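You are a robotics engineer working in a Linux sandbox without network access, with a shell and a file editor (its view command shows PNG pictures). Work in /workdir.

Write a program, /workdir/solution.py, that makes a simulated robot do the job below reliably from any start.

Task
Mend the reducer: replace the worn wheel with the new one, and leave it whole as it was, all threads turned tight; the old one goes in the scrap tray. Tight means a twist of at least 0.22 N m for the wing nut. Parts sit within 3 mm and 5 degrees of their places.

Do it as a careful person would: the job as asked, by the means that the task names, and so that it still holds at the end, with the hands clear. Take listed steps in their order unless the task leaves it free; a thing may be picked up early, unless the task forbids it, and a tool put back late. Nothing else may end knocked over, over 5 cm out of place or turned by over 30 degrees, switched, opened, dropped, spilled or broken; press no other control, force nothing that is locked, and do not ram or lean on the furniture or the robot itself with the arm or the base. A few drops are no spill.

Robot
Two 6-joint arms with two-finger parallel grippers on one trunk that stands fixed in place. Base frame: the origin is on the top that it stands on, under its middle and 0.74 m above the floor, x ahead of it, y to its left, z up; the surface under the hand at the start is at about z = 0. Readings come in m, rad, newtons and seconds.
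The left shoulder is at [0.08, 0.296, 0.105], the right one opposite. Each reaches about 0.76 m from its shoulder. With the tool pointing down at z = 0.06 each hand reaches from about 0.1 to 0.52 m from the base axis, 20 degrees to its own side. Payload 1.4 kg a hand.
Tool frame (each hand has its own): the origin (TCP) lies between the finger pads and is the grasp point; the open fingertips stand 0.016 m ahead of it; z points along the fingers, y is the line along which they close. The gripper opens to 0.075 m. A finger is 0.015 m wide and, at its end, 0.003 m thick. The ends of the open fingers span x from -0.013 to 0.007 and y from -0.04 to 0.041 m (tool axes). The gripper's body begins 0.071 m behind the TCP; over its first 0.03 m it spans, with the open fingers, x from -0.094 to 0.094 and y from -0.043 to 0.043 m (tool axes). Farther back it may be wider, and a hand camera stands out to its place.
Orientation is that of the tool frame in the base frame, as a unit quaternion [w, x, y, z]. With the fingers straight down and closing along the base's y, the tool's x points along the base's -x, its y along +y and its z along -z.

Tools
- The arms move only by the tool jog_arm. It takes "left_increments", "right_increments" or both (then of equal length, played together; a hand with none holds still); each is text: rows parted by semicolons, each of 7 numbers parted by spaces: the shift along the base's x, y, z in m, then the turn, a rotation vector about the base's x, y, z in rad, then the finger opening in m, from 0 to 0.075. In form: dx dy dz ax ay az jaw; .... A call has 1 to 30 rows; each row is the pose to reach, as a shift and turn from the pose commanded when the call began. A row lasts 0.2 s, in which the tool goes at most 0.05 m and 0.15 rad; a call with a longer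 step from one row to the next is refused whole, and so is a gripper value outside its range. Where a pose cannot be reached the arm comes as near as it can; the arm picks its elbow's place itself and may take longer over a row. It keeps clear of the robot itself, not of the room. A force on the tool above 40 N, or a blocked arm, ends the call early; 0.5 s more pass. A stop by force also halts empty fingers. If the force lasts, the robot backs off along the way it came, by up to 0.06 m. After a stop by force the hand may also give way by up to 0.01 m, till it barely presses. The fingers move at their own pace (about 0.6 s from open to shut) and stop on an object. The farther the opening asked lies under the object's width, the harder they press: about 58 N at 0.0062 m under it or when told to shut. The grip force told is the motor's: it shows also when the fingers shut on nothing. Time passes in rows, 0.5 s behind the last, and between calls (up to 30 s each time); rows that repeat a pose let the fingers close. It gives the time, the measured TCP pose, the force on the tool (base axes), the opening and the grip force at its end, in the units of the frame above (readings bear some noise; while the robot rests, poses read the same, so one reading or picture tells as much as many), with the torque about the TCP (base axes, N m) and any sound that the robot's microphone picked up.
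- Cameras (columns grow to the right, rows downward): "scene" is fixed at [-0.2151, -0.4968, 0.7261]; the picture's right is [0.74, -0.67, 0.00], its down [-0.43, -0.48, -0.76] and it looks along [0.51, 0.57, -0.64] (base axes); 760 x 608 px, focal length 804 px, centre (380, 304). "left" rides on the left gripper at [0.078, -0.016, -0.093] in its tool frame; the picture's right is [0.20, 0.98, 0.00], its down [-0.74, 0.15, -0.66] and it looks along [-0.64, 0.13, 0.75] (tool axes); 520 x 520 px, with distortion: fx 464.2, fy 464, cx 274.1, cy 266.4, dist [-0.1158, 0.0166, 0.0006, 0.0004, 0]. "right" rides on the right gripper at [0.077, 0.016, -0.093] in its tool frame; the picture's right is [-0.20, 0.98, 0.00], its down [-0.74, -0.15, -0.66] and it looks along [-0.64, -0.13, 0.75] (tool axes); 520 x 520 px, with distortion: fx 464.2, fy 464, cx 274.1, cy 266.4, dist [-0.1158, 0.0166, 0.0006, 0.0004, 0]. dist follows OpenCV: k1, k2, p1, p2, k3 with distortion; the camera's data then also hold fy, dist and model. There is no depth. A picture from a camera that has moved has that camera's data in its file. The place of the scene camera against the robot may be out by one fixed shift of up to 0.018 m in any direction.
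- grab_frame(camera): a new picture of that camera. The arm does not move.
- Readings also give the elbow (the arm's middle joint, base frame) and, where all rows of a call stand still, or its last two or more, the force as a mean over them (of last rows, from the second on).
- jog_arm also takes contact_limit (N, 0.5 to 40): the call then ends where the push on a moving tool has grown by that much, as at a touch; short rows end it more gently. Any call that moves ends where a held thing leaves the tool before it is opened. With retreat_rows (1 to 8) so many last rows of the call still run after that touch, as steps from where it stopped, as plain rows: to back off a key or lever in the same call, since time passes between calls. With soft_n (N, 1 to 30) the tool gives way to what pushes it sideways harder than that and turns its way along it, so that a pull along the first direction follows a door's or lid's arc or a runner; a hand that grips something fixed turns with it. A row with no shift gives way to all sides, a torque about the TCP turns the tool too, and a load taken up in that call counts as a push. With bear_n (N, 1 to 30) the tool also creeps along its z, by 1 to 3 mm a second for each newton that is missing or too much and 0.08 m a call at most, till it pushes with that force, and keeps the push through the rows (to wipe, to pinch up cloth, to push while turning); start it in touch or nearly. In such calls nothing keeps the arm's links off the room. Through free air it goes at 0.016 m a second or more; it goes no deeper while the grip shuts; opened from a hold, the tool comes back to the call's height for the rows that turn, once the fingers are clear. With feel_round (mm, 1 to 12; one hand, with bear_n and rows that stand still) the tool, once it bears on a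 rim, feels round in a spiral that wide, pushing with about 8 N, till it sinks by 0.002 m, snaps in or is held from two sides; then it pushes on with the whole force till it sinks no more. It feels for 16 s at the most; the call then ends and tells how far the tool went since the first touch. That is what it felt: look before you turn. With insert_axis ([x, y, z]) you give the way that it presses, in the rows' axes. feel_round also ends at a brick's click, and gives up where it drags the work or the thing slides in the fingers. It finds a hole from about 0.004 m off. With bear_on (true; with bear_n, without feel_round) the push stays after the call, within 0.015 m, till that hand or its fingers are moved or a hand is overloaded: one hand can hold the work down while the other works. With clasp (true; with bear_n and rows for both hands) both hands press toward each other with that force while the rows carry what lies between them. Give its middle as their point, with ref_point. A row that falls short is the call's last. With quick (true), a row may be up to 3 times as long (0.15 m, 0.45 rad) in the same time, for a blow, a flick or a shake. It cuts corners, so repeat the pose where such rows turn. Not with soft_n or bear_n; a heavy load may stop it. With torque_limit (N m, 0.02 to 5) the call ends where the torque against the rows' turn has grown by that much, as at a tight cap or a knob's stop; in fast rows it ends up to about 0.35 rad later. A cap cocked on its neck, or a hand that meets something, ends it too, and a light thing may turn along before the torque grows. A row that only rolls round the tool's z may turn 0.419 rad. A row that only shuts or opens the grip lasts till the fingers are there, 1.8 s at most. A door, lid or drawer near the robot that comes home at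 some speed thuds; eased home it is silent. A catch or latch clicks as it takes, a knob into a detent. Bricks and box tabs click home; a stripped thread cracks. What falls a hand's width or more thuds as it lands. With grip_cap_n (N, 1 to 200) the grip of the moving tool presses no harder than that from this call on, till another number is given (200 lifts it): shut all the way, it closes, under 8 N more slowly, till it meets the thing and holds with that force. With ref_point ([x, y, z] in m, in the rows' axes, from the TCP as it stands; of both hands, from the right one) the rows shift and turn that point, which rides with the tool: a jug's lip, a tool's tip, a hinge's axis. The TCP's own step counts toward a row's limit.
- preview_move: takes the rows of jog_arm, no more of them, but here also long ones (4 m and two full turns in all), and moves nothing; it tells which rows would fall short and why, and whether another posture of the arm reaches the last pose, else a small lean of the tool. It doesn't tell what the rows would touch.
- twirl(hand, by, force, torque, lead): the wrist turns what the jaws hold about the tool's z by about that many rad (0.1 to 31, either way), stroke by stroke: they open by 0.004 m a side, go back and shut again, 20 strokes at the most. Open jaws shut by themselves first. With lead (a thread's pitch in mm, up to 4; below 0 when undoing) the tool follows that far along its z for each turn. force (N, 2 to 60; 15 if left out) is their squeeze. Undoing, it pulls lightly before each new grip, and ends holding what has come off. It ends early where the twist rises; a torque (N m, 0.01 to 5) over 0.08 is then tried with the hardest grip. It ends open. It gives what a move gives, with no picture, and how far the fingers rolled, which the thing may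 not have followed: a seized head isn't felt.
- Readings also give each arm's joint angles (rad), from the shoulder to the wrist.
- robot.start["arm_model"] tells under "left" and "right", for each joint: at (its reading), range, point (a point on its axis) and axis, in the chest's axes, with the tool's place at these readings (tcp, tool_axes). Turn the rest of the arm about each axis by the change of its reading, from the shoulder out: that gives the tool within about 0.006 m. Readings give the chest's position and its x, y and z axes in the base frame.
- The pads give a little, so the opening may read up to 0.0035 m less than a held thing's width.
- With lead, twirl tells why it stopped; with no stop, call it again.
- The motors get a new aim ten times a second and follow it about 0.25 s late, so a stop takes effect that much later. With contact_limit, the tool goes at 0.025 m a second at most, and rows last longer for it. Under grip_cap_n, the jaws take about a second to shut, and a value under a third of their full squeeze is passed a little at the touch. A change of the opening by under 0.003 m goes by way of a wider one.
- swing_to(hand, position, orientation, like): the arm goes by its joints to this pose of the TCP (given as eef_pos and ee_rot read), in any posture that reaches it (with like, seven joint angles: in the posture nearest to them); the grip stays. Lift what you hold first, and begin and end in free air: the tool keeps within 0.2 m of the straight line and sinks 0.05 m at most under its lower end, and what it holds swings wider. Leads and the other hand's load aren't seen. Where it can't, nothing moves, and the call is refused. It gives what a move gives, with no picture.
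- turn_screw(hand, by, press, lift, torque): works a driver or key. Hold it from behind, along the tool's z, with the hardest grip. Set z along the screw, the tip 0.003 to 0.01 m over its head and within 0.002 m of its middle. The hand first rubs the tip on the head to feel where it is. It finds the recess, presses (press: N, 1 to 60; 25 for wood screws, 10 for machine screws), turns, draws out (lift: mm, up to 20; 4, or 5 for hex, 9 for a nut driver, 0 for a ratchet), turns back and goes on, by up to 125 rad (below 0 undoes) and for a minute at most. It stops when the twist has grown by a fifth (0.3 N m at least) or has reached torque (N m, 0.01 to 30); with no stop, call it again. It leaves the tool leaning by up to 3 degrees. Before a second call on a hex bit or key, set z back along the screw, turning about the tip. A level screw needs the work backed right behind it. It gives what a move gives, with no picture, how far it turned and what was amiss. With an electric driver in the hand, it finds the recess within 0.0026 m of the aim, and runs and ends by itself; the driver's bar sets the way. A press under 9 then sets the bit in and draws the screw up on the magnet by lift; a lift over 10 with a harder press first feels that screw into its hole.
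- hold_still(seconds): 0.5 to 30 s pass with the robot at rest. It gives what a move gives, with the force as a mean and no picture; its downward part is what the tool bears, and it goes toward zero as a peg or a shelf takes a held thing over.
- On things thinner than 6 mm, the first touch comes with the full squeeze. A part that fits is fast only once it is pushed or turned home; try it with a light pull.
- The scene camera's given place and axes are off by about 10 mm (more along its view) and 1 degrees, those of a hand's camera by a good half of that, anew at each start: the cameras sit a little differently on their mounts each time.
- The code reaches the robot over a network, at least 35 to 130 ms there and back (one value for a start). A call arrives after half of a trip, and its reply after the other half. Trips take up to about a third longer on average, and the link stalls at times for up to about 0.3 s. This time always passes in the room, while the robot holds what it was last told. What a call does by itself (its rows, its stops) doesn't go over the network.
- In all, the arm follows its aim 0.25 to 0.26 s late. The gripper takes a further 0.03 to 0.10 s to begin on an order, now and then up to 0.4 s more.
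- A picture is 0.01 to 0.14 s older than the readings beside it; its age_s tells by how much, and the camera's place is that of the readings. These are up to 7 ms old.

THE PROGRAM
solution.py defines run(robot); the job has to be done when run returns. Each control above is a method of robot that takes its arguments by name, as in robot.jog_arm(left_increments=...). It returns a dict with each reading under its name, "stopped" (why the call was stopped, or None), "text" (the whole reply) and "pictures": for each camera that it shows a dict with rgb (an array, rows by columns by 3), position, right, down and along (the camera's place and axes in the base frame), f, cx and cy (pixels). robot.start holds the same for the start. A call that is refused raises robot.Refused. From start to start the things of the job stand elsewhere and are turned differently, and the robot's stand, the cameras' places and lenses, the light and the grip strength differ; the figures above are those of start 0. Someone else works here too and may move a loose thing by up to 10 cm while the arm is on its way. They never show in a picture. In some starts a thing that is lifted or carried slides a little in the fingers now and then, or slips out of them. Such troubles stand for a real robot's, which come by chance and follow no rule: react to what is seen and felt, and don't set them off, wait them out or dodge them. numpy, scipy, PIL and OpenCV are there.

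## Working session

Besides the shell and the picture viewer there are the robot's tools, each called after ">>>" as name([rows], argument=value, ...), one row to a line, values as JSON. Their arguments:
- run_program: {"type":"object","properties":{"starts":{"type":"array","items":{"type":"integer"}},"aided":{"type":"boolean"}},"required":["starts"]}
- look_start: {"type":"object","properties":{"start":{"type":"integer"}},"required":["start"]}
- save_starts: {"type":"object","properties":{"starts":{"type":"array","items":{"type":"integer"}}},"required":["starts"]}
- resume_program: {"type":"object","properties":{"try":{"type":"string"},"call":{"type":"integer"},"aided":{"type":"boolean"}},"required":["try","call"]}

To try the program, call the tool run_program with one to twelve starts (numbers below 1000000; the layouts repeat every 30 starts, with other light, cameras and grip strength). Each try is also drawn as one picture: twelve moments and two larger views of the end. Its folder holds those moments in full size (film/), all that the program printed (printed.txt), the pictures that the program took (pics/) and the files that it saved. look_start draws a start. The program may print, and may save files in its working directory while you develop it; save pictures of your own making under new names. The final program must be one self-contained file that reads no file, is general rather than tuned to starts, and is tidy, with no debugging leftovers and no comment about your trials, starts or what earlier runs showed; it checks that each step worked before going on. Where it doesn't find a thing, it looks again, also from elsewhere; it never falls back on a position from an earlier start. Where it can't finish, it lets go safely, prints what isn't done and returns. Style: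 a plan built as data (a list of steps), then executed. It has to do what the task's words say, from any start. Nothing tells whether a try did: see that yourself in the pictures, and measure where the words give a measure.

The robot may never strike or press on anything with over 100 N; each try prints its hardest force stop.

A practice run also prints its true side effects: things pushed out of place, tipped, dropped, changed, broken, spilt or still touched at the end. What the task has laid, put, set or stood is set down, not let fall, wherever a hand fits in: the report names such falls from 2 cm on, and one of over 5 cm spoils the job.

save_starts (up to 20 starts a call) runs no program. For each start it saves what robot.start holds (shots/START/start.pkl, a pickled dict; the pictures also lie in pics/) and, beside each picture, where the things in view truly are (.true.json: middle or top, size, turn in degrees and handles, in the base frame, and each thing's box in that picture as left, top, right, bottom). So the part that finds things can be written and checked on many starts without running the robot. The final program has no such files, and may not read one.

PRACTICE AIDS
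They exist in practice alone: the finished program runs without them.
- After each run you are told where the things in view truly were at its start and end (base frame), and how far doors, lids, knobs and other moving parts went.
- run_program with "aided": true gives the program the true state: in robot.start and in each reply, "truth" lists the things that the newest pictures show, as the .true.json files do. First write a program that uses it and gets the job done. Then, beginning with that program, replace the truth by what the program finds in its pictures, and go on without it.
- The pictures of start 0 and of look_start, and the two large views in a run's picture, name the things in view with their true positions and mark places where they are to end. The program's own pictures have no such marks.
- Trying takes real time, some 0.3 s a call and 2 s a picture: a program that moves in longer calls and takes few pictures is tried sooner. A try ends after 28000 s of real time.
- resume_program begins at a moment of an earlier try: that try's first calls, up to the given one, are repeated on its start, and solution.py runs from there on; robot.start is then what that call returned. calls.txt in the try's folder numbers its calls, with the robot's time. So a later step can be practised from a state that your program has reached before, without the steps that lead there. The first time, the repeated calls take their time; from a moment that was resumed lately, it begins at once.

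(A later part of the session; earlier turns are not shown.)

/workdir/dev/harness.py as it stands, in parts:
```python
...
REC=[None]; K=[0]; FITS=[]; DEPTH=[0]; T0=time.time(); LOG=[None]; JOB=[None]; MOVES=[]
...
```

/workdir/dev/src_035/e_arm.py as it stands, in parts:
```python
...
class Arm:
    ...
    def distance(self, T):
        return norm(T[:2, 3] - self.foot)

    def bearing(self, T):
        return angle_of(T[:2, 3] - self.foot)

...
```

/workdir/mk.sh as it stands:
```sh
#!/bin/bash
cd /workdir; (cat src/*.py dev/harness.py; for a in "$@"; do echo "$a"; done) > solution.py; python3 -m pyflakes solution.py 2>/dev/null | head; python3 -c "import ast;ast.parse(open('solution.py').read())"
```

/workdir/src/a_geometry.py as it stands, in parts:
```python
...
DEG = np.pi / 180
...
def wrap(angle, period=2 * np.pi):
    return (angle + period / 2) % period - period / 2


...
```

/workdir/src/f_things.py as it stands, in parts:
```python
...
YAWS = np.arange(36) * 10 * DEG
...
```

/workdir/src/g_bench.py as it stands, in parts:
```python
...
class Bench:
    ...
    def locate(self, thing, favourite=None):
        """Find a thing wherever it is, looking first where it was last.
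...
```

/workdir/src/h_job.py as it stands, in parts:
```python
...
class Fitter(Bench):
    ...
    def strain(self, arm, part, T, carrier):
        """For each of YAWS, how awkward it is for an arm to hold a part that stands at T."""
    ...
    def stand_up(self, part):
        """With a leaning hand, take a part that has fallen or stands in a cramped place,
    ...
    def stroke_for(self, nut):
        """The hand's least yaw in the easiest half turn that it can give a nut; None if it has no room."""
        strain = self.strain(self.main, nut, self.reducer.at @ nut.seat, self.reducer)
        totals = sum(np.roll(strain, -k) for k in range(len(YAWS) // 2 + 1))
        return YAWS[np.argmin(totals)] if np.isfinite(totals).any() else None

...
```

View /workdir/pics/a.png

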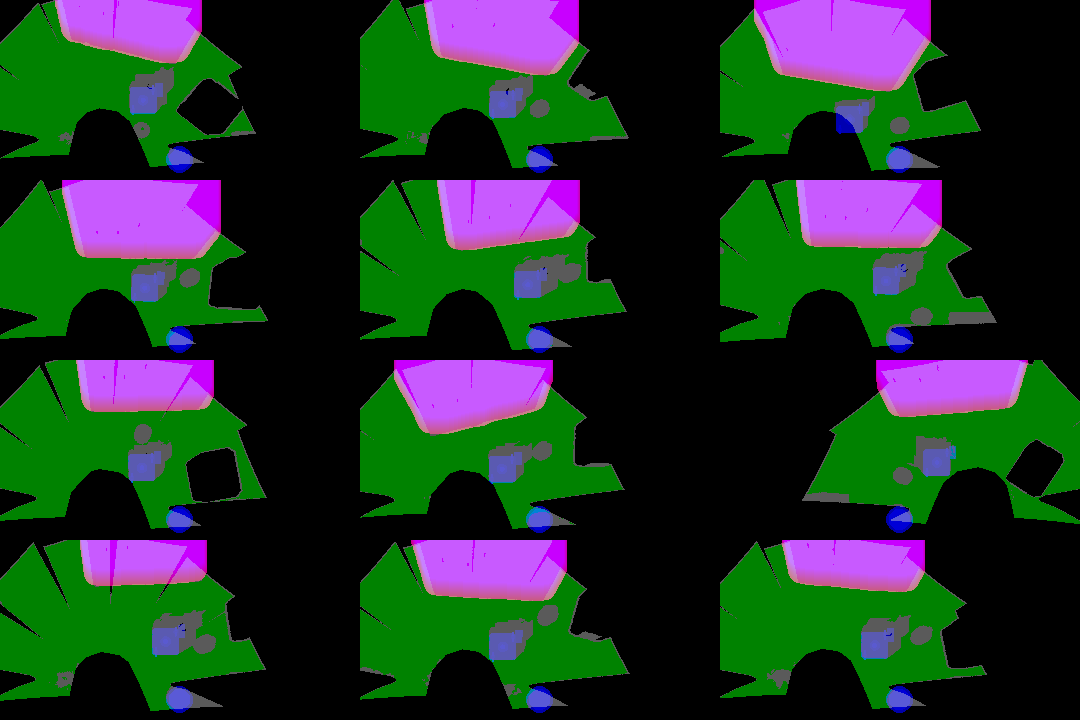

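```bash
cd /workdir; cat > dev/why.py <<'E'
_mp=make_plan
def why(job):
    part=job.new; job.locate(part,job.main); arm=job.arm; T=part.at; n=REC[0].n
    here=job.strain(arm,part,T,None); print('r %.0f'%arm.distance(T),REC[0].n-n,'calls; here',*['%d:%.1f'%(wrap(YAWS[k]-arm.bearing(T))/DEG,here[k]) for k in range(36) if np.isfinite(here[k])])
    print('strokes',[job.stroke_for(nut) for nut in job.nuts] if job.arm is job.main else '',REC[0].n-n)
    job.stand_up(part)
def make_plan(job): return _mp(job)[:4]+[('why',why,job)]
E
./mk.sh "$(cat dev/why.py)"
```

```text
(no output)
```

>>> run_program(starts=[249,69,240,233,244], aided=true)

```text
start 249: the program ran to its end; ended at 101 s after 99 calls; force stops 0; side effects: none; picture: runs/037_start249/film.png
truly, at the start (base frame, m): keyed shaft middle [0.22, 0.15, 0.047], turned -180.0 degrees; new wheel middle [0.098, 0.16, 0.016], turned 131.0 degrees; side cover middle [0.22, 0.15, 0.061], turned -90.0 degrees; wing nut middle [0.18, 0.19, 0.069], turned -90.0 degrees; wing nut middle [0.26, 0.11, 0.069], turned -90.0 degrees; scrap tray top [0.177, -0.079, 0.004], turned 141.0 degrees; leaflet middle [0.503, 0.209, 0.133], turned -104.0 degrees; reducer housing middle [0.227, 0.14, 0.036], turned -90.0 degrees; scrap tray middle [0.177, -0.079, 0.018], turned 141.0 degrees
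truly, at the end (base frame, m): keyed shaft middle [0.22, 0.15, 0.047], turned -180.0 degrees; new wheel middle [0.246, 0.276, 0.016], turned 180.0 degrees; side cover middle [0.22, 0.15, 0.061], turned -90.0 degrees; wing nut middle [0.18, 0.19, 0.069], turned -90.0 degrees; wing nut middle [0.26, 0.11, 0.069], turned -90.0 degrees; scrap tray top [0.177, -0.079, 0.004], turned 141.0 degrees; reducer housing middle [0.227, 0.14, 0.036], turned -90.0 degrees; leaflet middle [0.503, 0.209, 0.133], turned -104.0 degrees; scrap tray middle [0.177, -0.079, 0.018], turned 141.0 degrees
r 156 15 calls; here 19:4.1 29:4.1
strokes [np.float64(4.014257279586958), np.float64(4.014257279586958)] 19
end: call 99, 101 s (real 155)

start 69: the program ran to its end; ended at 113 s after 127 calls; force stops 0; side effects: none; picture: runs/037_start69/film.png
truly, at the start (base frame, m): keyed shaft middle [0.22, 0.15, 0.047], turned -180.0 degrees; new wheel middle [0.098, 0.16, 0.016], turned 131.0 degrees; side cover middle [0.22, 0.15, 0.061], turned -90.0 degrees; wing nut middle [0.18, 0.19, 0.069], turned -90.0 degrees; wing nut middle [0.26, 0.11, 0.069], turned -90.0 degrees; scrap tray top [0.177, -0.079, 0.004], turned 141.0 degrees; leaflet middle [0.503, 0.209, 0.133], turned -104.0 degrees; reducer housing middle [0.227, 0.14, 0.036], turned -90.0 degrees; scrap tray middle [0.177, -0.079, 0.018], turned 141.0 degrees
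truly, at the end (base frame, m): keyed shaft middle [0.22, 0.15, 0.047], turned -180.0 degrees; new wheel middle [0.251, 0.277, 0.016], turned 179.0 degrees; side cover middle [0.22, 0.15, 0.061], turned -90.0 degrees; wing nut middle [0.18, 0.19, 0.069], turned -90.0 degrees; wing nut middle [0.26, 0.11, 0.069], turned -90.0 degrees; scrap tray top [0.177, -0.079, 0.004], turned 141.0 degrees; reducer housing middle [0.227, 0.14, 0.036], turned -90.0 degrees; leaflet middle [0.503, 0.209, 0.133], turned -104.0 degrees; scrap tray middle [0.177, -0.079, 0.018], turned 141.0 degrees
r 155 15 calls; here 19:4.0 29:4.1
strokes [np.float64(4.014257279586958), np.float64(4.014257279586958)] 19
why: the left arm was stopped: stopped in row 7 (left hand): the held thing left the tool; the commanded pose is now the measured one
r 152 15 calls; here 18:3.9 28:4.0
strokes [np.float64(4.014257279586958), np.float64(4.014257279586958)] 19
end: call 127, 112 s (real 173)

start 240: the program ran to its end; ended at 85 s after 111 calls; force stops 0; side effects: none; picture: runs/037_start240/film.png
truly, at the start (base frame, m): keyed shaft middle [0.22, 0.15, 0.047], turned -180.0 degrees; new wheel middle [0.069, 0.161, 0.016], turned 97.0 degrees; side cover middle [0.22, 0.15, 0.061], turned -90.0 degrees; wing nut middle [0.18, 0.19, 0.069], turned -90.0 degrees; wing nut middle [0.26, 0.11, 0.069], turned -90.0 degrees; scrap tray top [0.194, -0.069, 0.004], turned 83.0 degrees; leaflet middle [0.49, 0.27, 0.133], turned -88.0 degrees; reducer housing middle [0.227, 0.14, 0.036], turned -90.0 degrees; scrap tray middle [0.194, -0.069, 0.018], turned 83.0 degrees
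truly, at the end (base frame, m): keyed shaft middle [0.22, 0.15, 0.047], turned -180.0 degrees; new wheel middle [0.279, 0.272, 0.016], turned 178.0 degrees; side cover middle [0.22, 0.15, 0.061], turned -90.0 degrees; wing nut middle [0.18, 0.19, 0.069], turned -90.0 degrees; wing nut middle [0.26, 0.11, 0.069], turned -90.0 degrees; scrap tray top [0.194, -0.069, 0.004], turned 83.0 degrees; reducer housing middle [0.227, 0.14, 0.036], turned -90.0 degrees; leaflet middle [0.49, 0.27, 0.133], turned -88.0 degrees; scrap tray middle [0.194, -0.069, 0.018], turned 83.0 degrees
r 134 22 calls; here 6:2.0 16:0.1 26:2.2
strokes [np.float64(4.014257279586958), np.float64(3.839724354387525)] 26
end: call 111, 85 s (real 141)

start 233: the program ran to its end; ended at 99 s after 99 calls; force stops 0; side effects: none; picture: runs/037_start233/film.png
truly, at the start (base frame, m): keyed shaft middle [0.22, 0.05, 0.047], turned -180.0 degrees; new wheel middle [0.063, 0.155, 0.016], turned 44.0 degrees; side cover middle [0.22, 0.05, 0.061], turned -90.0 degrees; wing nut middle [0.18, 0.09, 0.069], turned -90.0 degrees; wing nut middle [0.26, 0.01, 0.069], turned -90.0 degrees; scrap tray top [0.254, -0.185, 0.004], turned 46.0 degrees; scrap tray middle [0.254, -0.185, 0.018], turned 46.0 degrees; leaflet middle [0.551, 0.084, 0.133], turned -92.0 degrees; reducer housing middle [0.227, 0.04, 0.036], turned -90.0 degrees
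truly, at the end (base frame, m): keyed shaft middle [0.22, 0.05, 0.047], turned -180.0 degrees; new wheel middle [0.231, 0.175, 0.016], turned 79.0 degrees; side cover middle [0.22, 0.05, 0.061], turned -90.0 degrees; wing nut middle [0.18, 0.09, 0.069], turned -90.0 degrees; wing nut middle [0.26, 0.01, 0.069], turned -90.0 degrees; scrap tray top [0.254, -0.185, 0.004], turned 46.0 degrees; reducer housing middle [0.227, 0.04, 0.036], turned -90.0 degrees; scrap tray middle [0.254, -0.185, 0.018], turned 46.0 degrees; leaflet middle [0.551, 0.084, 0.133], turned -92.0 degrees
r 142 20 calls; here -41:2.3 8:2.0 18:0.1 28:0.2 38:2.3
strokes [np.float64(3.6651914291880923), np.float64(3.6651914291880923)] 24
end: call 99, 98 s (real 147)

start 244: the program ran to its end; ended at 73 s after 65 calls; force stops 0; side effects: none; picture: runs/037_start244/film.png
truly, at the start (base frame, m): keyed shaft middle [0.22, -0.15, 0.047], turned -180.0 degrees; new wheel middle [0.051, -0.132, 0.016], turned -146.0 degrees; side cover middle [0.22, -0.15, 0.061], turned -90.0 degrees; wing nut middle [0.18, -0.11, 0.069], turned -90.0 degrees; wing nut middle [0.26, -0.19, 0.069], turned -90.0 degrees; scrap tray top [0.114, -0.508, 0.004], turned -87.0 degrees; leaflet middle [0.462, -0.235, 0.133], turned -89.0 degrees; reducer housing middle [0.227, -0.16, 0.036], turned -90.0 degrees; scrap tray middle [0.114, -0.508, 0.018], turned -87.0 degrees
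truly, at the end (base frame, m): keyed shaft middle [0.22, -0.15, 0.047], turned -180.0 degrees; new wheel middle [0.13, -0.044, 0.016], turned -141.0 degrees; side cover middle [0.22, -0.15, 0.061], turned -90.0 degrees; wing nut middle [0.18, -0.11, 0.069], turned -90.0 degrees; scrap tray top [0.114, -0.508, 0.004], turned -87.0 degrees; reducer housing middle [0.227, -0.16, 0.036], turned -90.0 degrees; leaflet middle [0.462, -0.235, 0.133], turned -89.0 degrees
r 172 3 calls; here -93:1.9 -83:1.4 -73:1.1 -63:0.8 -53:0.6 -43:0.4 -33:2.2 76:3.2 86:1.6 96:2.1 106:2.6 116:5.2 -113:4.9 -103:2.3
strokes [np.float64(5.759586531581287), np.float64(5.235987755982989)] 7
end: call 65, 73 s (real 110)
```

```bash
cd /workdir; ./mk.sh
```

```text
(no output)
```

>>> run_program(starts=[264,265,266,267,268,269,270,279,309,273,281,293], aided=true)

```text
start 264: the program ran to its end; ended at 818 s after 572 calls; force stops 0; side effects: none; picture: runs/038_start264/film.png
truly, at the start (base frame, m): keyed shaft middle [0.22, 0.15, 0.047], turned -180.0 degrees; new wheel middle [0.141, -0.003, 0.016], turned 110.0 degrees; side cover middle [0.22, 0.15, 0.061], turned -90.0 degrees; wing nut middle [0.18, 0.19, 0.069], turned -90.0 degrees; wing nut middle [0.26, 0.11, 0.069], turned -90.0 degrees; scrap tray top [0.214, -0.205, 0.004], turned -106.0 degrees; reducer housing middle [0.227, 0.14, 0.036], turned -90.0 degrees; leaflet middle [0.431, 0.116, 0.133], turned -89.0 degrees; scrap tray middle [0.214, -0.205, 0.018], turned -106.0 degrees
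truly, at the end (base frame, m): keyed shaft middle [0.22, 0.15, 0.047], turned 180.0 degrees; steel spacer middle [0.22, 0.15, 0.056], turned -90.0 degrees; side cover middle [0.22, 0.15, 0.061], turned -90.0 degrees; wing nut middle [0.18, 0.19, 0.069], turned 93.0 degrees; wing nut middle [0.26, 0.11, 0.069], turned -81.0 degrees; worn wheel middle [0.213, -0.207, 0.02], turned 84.0 degrees; scrap tray middle [0.214, -0.205, 0.018], turned -106.0 degrees; reducer housing middle [0.227, 0.14, 0.036], turned -90.0 degrees; leaflet middle [0.431, 0.116, 0.133], turned -89.0 degrees
end: call 572, 818 s (real 1490)

start 265: the program ran to its end; ended at 794 s after 558 calls; force stops 0; side effects: none; picture: runs/038_start265/film.png
truly, at the start (base frame, m): keyed shaft middle [0.22, 0.15, 0.047], turned -180.0 degrees; new wheel middle [0.286, -0.018, 0.016], turned 18.0 degrees; side cover middle [0.22, 0.15, 0.061], turned -90.0 degrees; wing nut middle [0.18, 0.19, 0.069], turned -90.0 degrees; wing nut middle [0.26, 0.11, 0.069], turned -90.0 degrees; scrap tray top [0.278, -0.195, 0.004], turned -116.0 degrees; leaflet middle [0.527, 0.208, 0.133], turned -84.0 degrees; scrap tray middle [0.278, -0.195, 0.018], turned -116.0 degrees; reducer housing middle [0.227, 0.14, 0.036], turned -90.0 degrees
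truly, at the end (base frame, m): keyed shaft middle [0.22, 0.15, 0.047], turned 180.0 degrees; side cover middle [0.22, 0.15, 0.061], turned -90.0 degrees; wing nut middle [0.26, 0.11, 0.069], turned -82.0 degrees; worn wheel middle [0.278, -0.198, 0.02], turned 104.0 degrees; scrap tray top [0.278, -0.195, 0.004], turned -116.0 degrees; scrap tray middle [0.278, -0.195, 0.018], turned -116.0 degrees; reducer housing middle [0.227, 0.141, 0.036], turned -90.0 degrees; leaflet middle [0.527, 0.208, 0.133], turned -84.0 degrees
end: call 558, 794 s (real 1398)

start 266: the program ran to its end; ended at 795 s after 562 calls; force stops 0; side effects: none; picture: runs/038_start266/film.png
truly, at the start (base frame, m): keyed shaft middle [0.22, 0.15, 0.047], turned -180.0 degrees; new wheel middle [0.201, -0.011, 0.016], turned -89.0 degrees; side cover middle [0.22, 0.15, 0.061], turned -90.0 degrees; wing nut middle [0.18, 0.19, 0.069], turned -90.0 degrees; wing nut middle [0.26, 0.11, 0.069], turned -90.0 degrees; scrap tray top [0.259, -0.21, 0.004], turned -63.0 degrees; scrap tray middle [0.259, -0.21, 0.018], turned -63.0 degrees; reducer housing middle [0.227, 0.14, 0.036], turned -90.0 degrees; leaflet middle [0.483, 0.147, 0.133], turned -80.0 degrees
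truly, at the end (base frame, m): keyed shaft middle [0.22, 0.15, 0.047], turned 180.0 degrees; side cover middle [0.22, 0.15, 0.061], turned -90.0 degrees; wing nut middle [0.18, 0.19, 0.069], turned 97.0 degrees; wing nut middle [0.26, 0.11, 0.069], turned -83.0 degrees; worn wheel middle [0.256, -0.215, 0.02], turned 67.0 degrees; scrap tray top [0.259, -0.21, 0.004], turned -63.0 degrees; scrap tray middle [0.259, -0.21, 0.018], turned -63.0 degrees; reducer housing middle [0.227, 0.14, 0.036], turned -90.0 degrees; leaflet middle [0.483, 0.147, 0.133], turned -80.0 degrees
end: call 562, 795 s (real 1435)

start 267: the program ran to its end; ended at 786 s after 581 calls; force stops 0; side effects: none; picture: runs/038_start267/film.png
truly, at the start (base frame, m): keyed shaft middle [0.22, 0.15, 0.047], turned -180.0 degrees; new wheel middle [0.19, 0.298, 0.016], turned 60.0 degrees; side cover middle [0.22, 0.15, 0.061], turned -90.0 degrees; wing nut middle [0.18, 0.19, 0.069], turned -90.0 degrees; wing nut middle [0.26, 0.11, 0.069], turned -90.0 degrees; scrap tray top [0.311, -0.212, 0.004], turned -53.0 degrees; scrap tray middle [0.311, -0.212, 0.018], turned -53.0 degrees; leaflet middle [0.545, 0.107, 0.133], turned -91.0 degrees; reducer housing middle [0.227, 0.14, 0.036], turned -90.0 degrees
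truly, at the end (base frame, m): keyed shaft middle [0.22, 0.15, 0.047], turned 180.0 degrees; side cover middle [0.22, 0.15, 0.061], turned -90.0 degrees; wing nut middle [0.18, 0.19, 0.069], turned 94.0 degrees; wing nut middle [0.26, 0.11, 0.069], turned -89.0 degrees; worn wheel middle [0.311, -0.215, 0.02], turned 87.0 degrees; scrap tray top [0.311, -0.212, 0.004], turned -53.0 degrees; scrap tray middle [0.311, -0.212, 0.018], turned -53.0 degrees; reducer housing middle [0.227, 0.14, 0.036], turned -90.0 degrees; leaflet middle [0.545, 0.107, 0.133], turned -91.0 degrees
end: call 581, 786 s (real 1394)

start 268: the program ran to its end; ended at 863 s after 625 calls; force stops 0; side effects: none; picture: runs/038_start268/film.png
truly, at the start (base frame, m): keyed shaft middle [0.22, 0.1, 0.047], turned -180.0 degrees; new wheel middle [0.305, -0.027, 0.016], turned -1.0 degrees; side cover middle [0.22, 0.1, 0.061], turned -90.0 degrees; wing nut middle [0.18, 0.14, 0.069], turned -90.0 degrees; wing nut middle [0.26, 0.06, 0.069], turned -90.0 degrees; scrap tray middle [0.32, -0.201, 0.018], turned -81.0 degrees; leaflet middle [0.509, 0.115, 0.133], turned -82.0 degrees; reducer housing middle [0.227, 0.09, 0.036], turned -90.0 degrees
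truly, at the end (base frame, m): keyed shaft middle [0.22, 0.1, 0.047], turned 180.0 degrees; side cover middle [0.22, 0.1, 0.061], turned -90.0 degrees; wing nut middle [0.18, 0.14, 0.069], turned 86.0 degrees; wing nut middle [0.26, 0.06, 0.069], turned -90.0 degrees; worn wheel middle [0.321, -0.202, 0.02], turned 99.0 degrees; scrap tray top [0.32, -0.201, 0.004], turned -81.0 degrees; scrap tray middle [0.32, -0.201, 0.018], turned -81.0 degrees; reducer housing middle [0.227, 0.09, 0.036], turned -90.0 degrees; leaflet middle [0.509, 0.115, 0.133], turned -82.0 degrees
end: call 625, 863 s (real 1544)

start 269: the program ran to its end; ended at 339 s after 216 calls; force stops 0; side effects: none; picture: runs/038_start269/film.png
truly, at the start (base frame, m): keyed shaft middle [0.22, 0.15, 0.047], turned -180.0 degrees; new wheel middle [0.31, -0.026, 0.016], turned 51.0 degrees; side cover middle [0.22, 0.15, 0.061], turned -90.0 degrees; wing nut middle [0.18, 0.19, 0.069], turned -90.0 degrees; wing nut middle [0.26, 0.11, 0.069], turned -90.0 degrees; scrap tray top [0.357, -0.187, 0.004], turned -61.0 degrees; leaflet middle [0.488, 0.201, 0.133], turned -91.0 degrees; scrap tray middle [0.357, -0.187, 0.018], turned -61.0 degrees; reducer housing middle [0.227, 0.14, 0.036], turned -90.0 degrees
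truly, at the end (base frame, m): keyed shaft middle [0.22, 0.15, 0.047], turned -180.0 degrees; new wheel middle [0.31, -0.026, 0.016], turned 51.0 degrees; side cover middle [0.22, 0.15, 0.061], turned -90.0 degrees; wing nut middle [0.33, 0.355, 0.011], turned -110.0 degrees; wing nut middle [0.299, 0.469, 0.011], turned -150.0 degrees; scrap tray top [0.357, -0.187, 0.004], turned -61.0 degrees; reducer housing middle [0.227, 0.141, 0.036], turned -90.0 degrees; scrap tray middle [0.357, -0.187, 0.018], turned -61.0 degrees; leaflet middle [0.488, 0.201, 0.133], turned -91.0 degrees
take off the cover: no arm can move the cover
take off the cover: no arm can move the cover
take off the cover: no arm can move the cover
take off the cover: no arm can move the cover
take off the cover: no arm can move the cover
take off the cover: no arm can move the cover
take off the cover: no arm can move the cover
GAVE UP
end: call 216, 339 s (real 621)

start 270: the program ran to its end; ended at 762 s after 564 calls; force stops 0; side effects: none; picture: runs/038_start270/film.png
truly, at the start (base frame, m): keyed shaft middle [0.22, 0.15, 0.047], turned -180.0 degrees; new wheel middle [0.069, 0.161, 0.016], turned 97.0 degrees; side cover middle [0.22, 0.15, 0.061], turned -90.0 degrees; wing nut middle [0.18, 0.19, 0.069], turned -90.0 degrees; wing nut middle [0.26, 0.11, 0.069], turned -90.0 degrees; scrap tray top [0.194, -0.069, 0.004], turned 83.0 degrees; leaflet middle [0.49, 0.27, 0.133], turned -88.0 degrees; reducer housing middle [0.227, 0.14, 0.036], turned -90.0 degrees; scrap tray middle [0.194, -0.069, 0.018], turned 83.0 degrees
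truly, at the end (base frame, m): keyed shaft middle [0.22, 0.15, 0.047], turned 180.0 degrees; side cover middle [0.219, 0.15, 0.061], turned -90.0 degrees; wing nut middle [0.18, 0.19, 0.069], turned -101.0 degrees; wing nut middle [0.26, 0.11, 0.069], turned 82.0 degrees; worn wheel middle [0.193, -0.07, 0.02], turned 163.0 degrees; scrap tray top [0.194, -0.069, 0.004], turned 83.0 degrees; reducer housing middle [0.227, 0.14, 0.036], turned -90.0 degrees; leaflet middle [0.49, 0.27, 0.133], turned -88.0 degrees; scrap tray middle [0.194, -0.069, 0.018], turned 83.0 degrees
fit the new wheel: the new wheel has tipped in the fingers
end: call 564, 762 s (real 1393)

start 279: the program ran to its end; ended at 783 s after 557 calls; force stops 0; side effects: none; picture: runs/038_start279/film.png
truly, at the start (base frame, m): keyed shaft middle [0.22, 0.15, 0.047], turned -180.0 degrees; new wheel middle [0.098, 0.16, 0.016], turned 131.0 degrees; side cover middle [0.22, 0.15, 0.061], turned -90.0 degrees; wing nut middle [0.18, 0.19, 0.069], turned -90.0 degrees; wing nut middle [0.26, 0.11, 0.069], turned -90.0 degrees; scrap tray top [0.177, -0.079, 0.004], turned 141.0 degrees; leaflet middle [0.503, 0.209, 0.133], turned -104.0 degrees; reducer housing middle [0.227, 0.14, 0.036], turned -90.0 degrees; scrap tray middle [0.177, -0.079, 0.018], turned 141.0 degrees
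truly, at the end (base frame, m): keyed shaft middle [0.22, 0.15, 0.047], turned 180.0 degrees; side cover middle [0.22, 0.15, 0.061], turned -90.0 degrees; wing nut middle [0.18, 0.19, 0.069], turned 93.0 degrees; wing nut middle [0.26, 0.11, 0.069], turned -83.0 degrees; worn wheel middle [0.175, -0.08, 0.02], turned 151.0 degrees; scrap tray top [0.177, -0.079, 0.004], turned 141.0 degrees; reducer housing middle [0.227, 0.14, 0.036], turned -90.0 degrees; scrap tray middle [0.177, -0.079, 0.018], turned 141.0 degrees; leaflet middle [0.503, 0.209, 0.133], turned -104.0 degrees
fit the new wheel: the new wheel has slipped
end: call 557, 783 s (real 1421)

start 309: the program ran to its end; ended at 748 s after 535 calls; force stops 0; side effects: none; picture: runs/038_start309/film.png
truly, at the start (base frame, m): keyed shaft middle [0.22, 0.15, 0.047], turned -180.0 degrees; new wheel middle [0.098, 0.16, 0.016], turned 131.0 degrees; side cover middle [0.22, 0.15, 0.061], turned -90.0 degrees; wing nut middle [0.18, 0.19, 0.069], turned -90.0 degrees; wing nut middle [0.26, 0.11, 0.069], turned -90.0 degrees; scrap tray top [0.177, -0.079, 0.004], turned 141.0 degrees; leaflet middle [0.503, 0.209, 0.133], turned -104.0 degrees; reducer housing middle [0.227, 0.14, 0.036], turned -90.0 degrees; scrap tray middle [0.177, -0.079, 0.018], turned 141.0 degrees
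truly, at the end (base frame, m): keyed shaft middle [0.22, 0.15, 0.047], turned 180.0 degrees; side cover middle [0.22, 0.15, 0.061], turned -90.0 degrees; wing nut middle [0.18, 0.19, 0.069], turned -88.0 degrees; wing nut middle [0.26, 0.11, 0.069], turned -81.0 degrees; worn wheel middle [0.175, -0.081, 0.02], turned 151.0 degrees; scrap tray top [0.177, -0.079, 0.004], turned 141.0 degrees; reducer housing middle [0.227, 0.14, 0.036], turned -90.0 degrees; scrap tray middle [0.177, -0.079, 0.018], turned 141.0 degrees; leaflet middle [0.503, 0.209, 0.133], turned -104.0 degrees
end: call 535, 748 s (real 1380)

start 273: the program ran to its end; ended at 852 s after 610 calls; force stops 0; side effects: none; picture: runs/038_start273/film.png
truly, at the start (base frame, m): keyed shaft middle [0.17, 0.15, 0.047], turned -180.0 degrees; new wheel middle [0.247, 0.01, 0.016], turned 159.0 degrees; side cover middle [0.17, 0.15, 0.061], turned -90.0 degrees; wing nut middle [0.13, 0.19, 0.069], turned -90.0 degrees; wing nut middle [0.21, 0.11, 0.069], turned -90.0 degrees; scrap tray top [0.225, -0.121, 0.004], turned -98.0 degrees; reducer housing middle [0.177, 0.14, 0.036], turned -90.0 degrees; leaflet middle [0.456, 0.088, 0.133], turned -87.0 degrees; scrap tray middle [0.225, -0.121, 0.018], turned -98.0 degrees
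truly, at the end (base frame, m): keyed shaft middle [0.173, 0.149, 0.047], turned -177.0 degrees; side cover middle [0.173, 0.15, 0.061], turned -88.0 degrees; wing nut middle [0.131, 0.188, 0.069], turned 86.0 degrees; wing nut middle [0.214, 0.111, 0.069], turned -89.0 degrees; worn wheel middle [0.223, -0.121, 0.02], turned 111.0 degrees; reducer housing middle [0.18, 0.14, 0.036], turned -88.0 degrees; scrap tray middle [0.225, -0.121, 0.018], turned -98.0 degrees; leaflet middle [0.456, 0.088, 0.133], turned -87.0 degrees
end: call 610, 852 s (real 1614)

start 281: the program ran to its end; ended at 880 s after 637 calls; force stops 0; side effects: none; picture: runs/038_start281/film.png
truly, at the start (base frame, m): keyed shaft middle [0.17, 0.2, 0.047], turned -180.0 degrees; new wheel middle [0.141, 0.01, 0.016], turned -69.0 degrees; side cover middle [0.17, 0.2, 0.061], turned -90.0 degrees; wing nut middle [0.13, 0.24, 0.069], turned -90.0 degrees; wing nut middle [0.21, 0.16, 0.069], turned -90.0 degrees; scrap tray top [0.289, -0.135, 0.004], turned -74.0 degrees; leaflet middle [0.406, 0.234, 0.133], turned -100.0 degrees; reducer housing middle [0.177, 0.19, 0.036], turned -90.0 degrees; scrap tray middle [0.289, -0.135, 0.018], turned -74.0 degrees
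truly, at the end (base frame, m): keyed shaft middle [0.174, 0.202, 0.047], turned 178.0 degrees; side cover middle [0.173, 0.202, 0.061], turned -92.0 degrees; wing nut middle [0.135, 0.243, 0.069], turned 78.0 degrees; wing nut middle [0.212, 0.16, 0.069], turned -96.0 degrees; reducer housing middle [0.18, 0.192, 0.036], turned -92.0 degrees; leaflet middle [0.406, 0.234, 0.133], turned -100.0 degrees; scrap tray middle [0.289, -0.135, 0.018], turned -74.0 degrees
take off the spacer: the spacer has slipped
take off the spacer: the left arm was stopped: stopped in row 2 (left hand): the held thing left the tool; the commanded pose is now the measured one
end: call 637, 880 s (real 1750)

start 293: the program ran to its end; ended at 906 s after 754 calls; force stops 0; side effects: none; picture: runs/038_start293/film.png
truly, at the start (base frame, m): keyed shaft middle [0.22, 0.05, 0.047], turned -180.0 degrees; new wheel middle [0.063, 0.155, 0.016], turned 44.0 degrees; side cover middle [0.22, 0.05, 0.061], turned -90.0 degrees; wing nut middle [0.18, 0.09, 0.069], turned -90.0 degrees; wing nut middle [0.26, 0.01, 0.069], turned -90.0 degrees; scrap tray top [0.254, -0.185, 0.004], turned 46.0 degrees; scrap tray middle [0.254, -0.185, 0.018], turned 46.0 degrees; leaflet middle [0.551, 0.084, 0.133], turned -92.0 degrees; reducer housing middle [0.227, 0.04, 0.036], turned -90.0 degrees
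truly, at the end (base frame, m): keyed shaft middle [0.22, 0.05, 0.047], turned 180.0 degrees; side cover middle [0.22, 0.05, 0.061], turned -90.0 degrees; wing nut middle [0.18, 0.09, 0.069], turned 74.0 degrees; wing nut middle [0.26, 0.01, 0.069], turned 77.0 degrees; worn wheel middle [0.253, -0.19, 0.02], turned 86.0 degrees; scrap tray middle [0.254, -0.185, 0.018], turned 46.0 degrees; reducer housing middle [0.227, 0.04, 0.036], turned -90.0 degrees; leaflet middle [0.551, 0.084, 0.133], turned -92.0 degrees
fit the new wheel: the left hand does not get to its place
fit the new wheel: the left hand does not get to its place
end: call 754, 906 s (real 1714)
```

```bash
cd /workdir && ls runs | tail -15 && wc -l src/*.py && cat mk.sh && cat dev/key.sh && cat dev/ck.py && ls runs/038_start269
```

```text
037_start244
037_start249
037_start69
038_start264
038_start265
038_start266
038_start267
038_start268
038_start269
038_start270
038_start273
038_start279
038_start281
038_start293
038_start309
  130 src/a_geometry.py
  365 src/b_vision.py
  120 src/c_shapes.py
   43 src/d_chain.py
  260 src/e_arm.py
  162 src/f_things.py
  344 src/g_bench.py
  516 src/h_job.py
   50 src/i_run.py
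 1990 total
#!/bin/bash
cd /workdir; (cat src/*.py dev/harness.py; for a in "$@"; do echo "$a"; done) > solution.py; python3 -m pyflakes solution.py 2>/dev/null | head; python3 -c "import ast;ast.parse(open('solution.py').read())"
#!/bin/bash
# key.sh run_start stepnumber [max]
awk -v k="$2" '/=====/{on=($4==k)} on' runs/${1/_/_start}/log.txt | grep -E "DROP|TROUBLE|any_pose|first_clear|=====|next_leg|shut" | sed -E 's/ +/ /g; s/ l0.0//g; s/; the commanded.*//; s/ [0-9]+s\]/]/; s/the (left|right) arm was stopped: stopped//' | cut -c1-135 | head -${3:-40}
exec(open('/workdir/dev/lib.py').read())
import gzip
class U(pickle.Unpickler):
    def persistent_load(s,i): return None if i=='robot' else globals()[i[1]]
def ck(run,n): return U(gzip.open(f'/workdir/runs/{run}/ck_{n}.pkl','rb')).load()[0]
def mapim(job):
    t=job.table; h=t.heights(job.besides(),0)
    im=np.zeros((*h.shape,3),np.uint8); im[t.viewed]=(90,90,90); im[t.bare]=(0,130,0); im[...,2]=np.where(h>0,np.clip(120+h,0,255),im[...,2]); im[...,0]=np.where(t.slope>0,200,im[...,0])
    return cv2.resize(im[::-1,::-1],None,fx=3,fy=3,interpolation=cv2.INTER_NEAREST)
calls.txt
ck_0.pkl
ck_117.pkl
ck_173.pkl
ck_20.pkl
ck_32.pkl
ck_53.pkl
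ck_56.pkl
ck_63.pkl
film
film.png
log.txt
moves.pkl
pics
printed.txt
shots.pkl
solution.py
```

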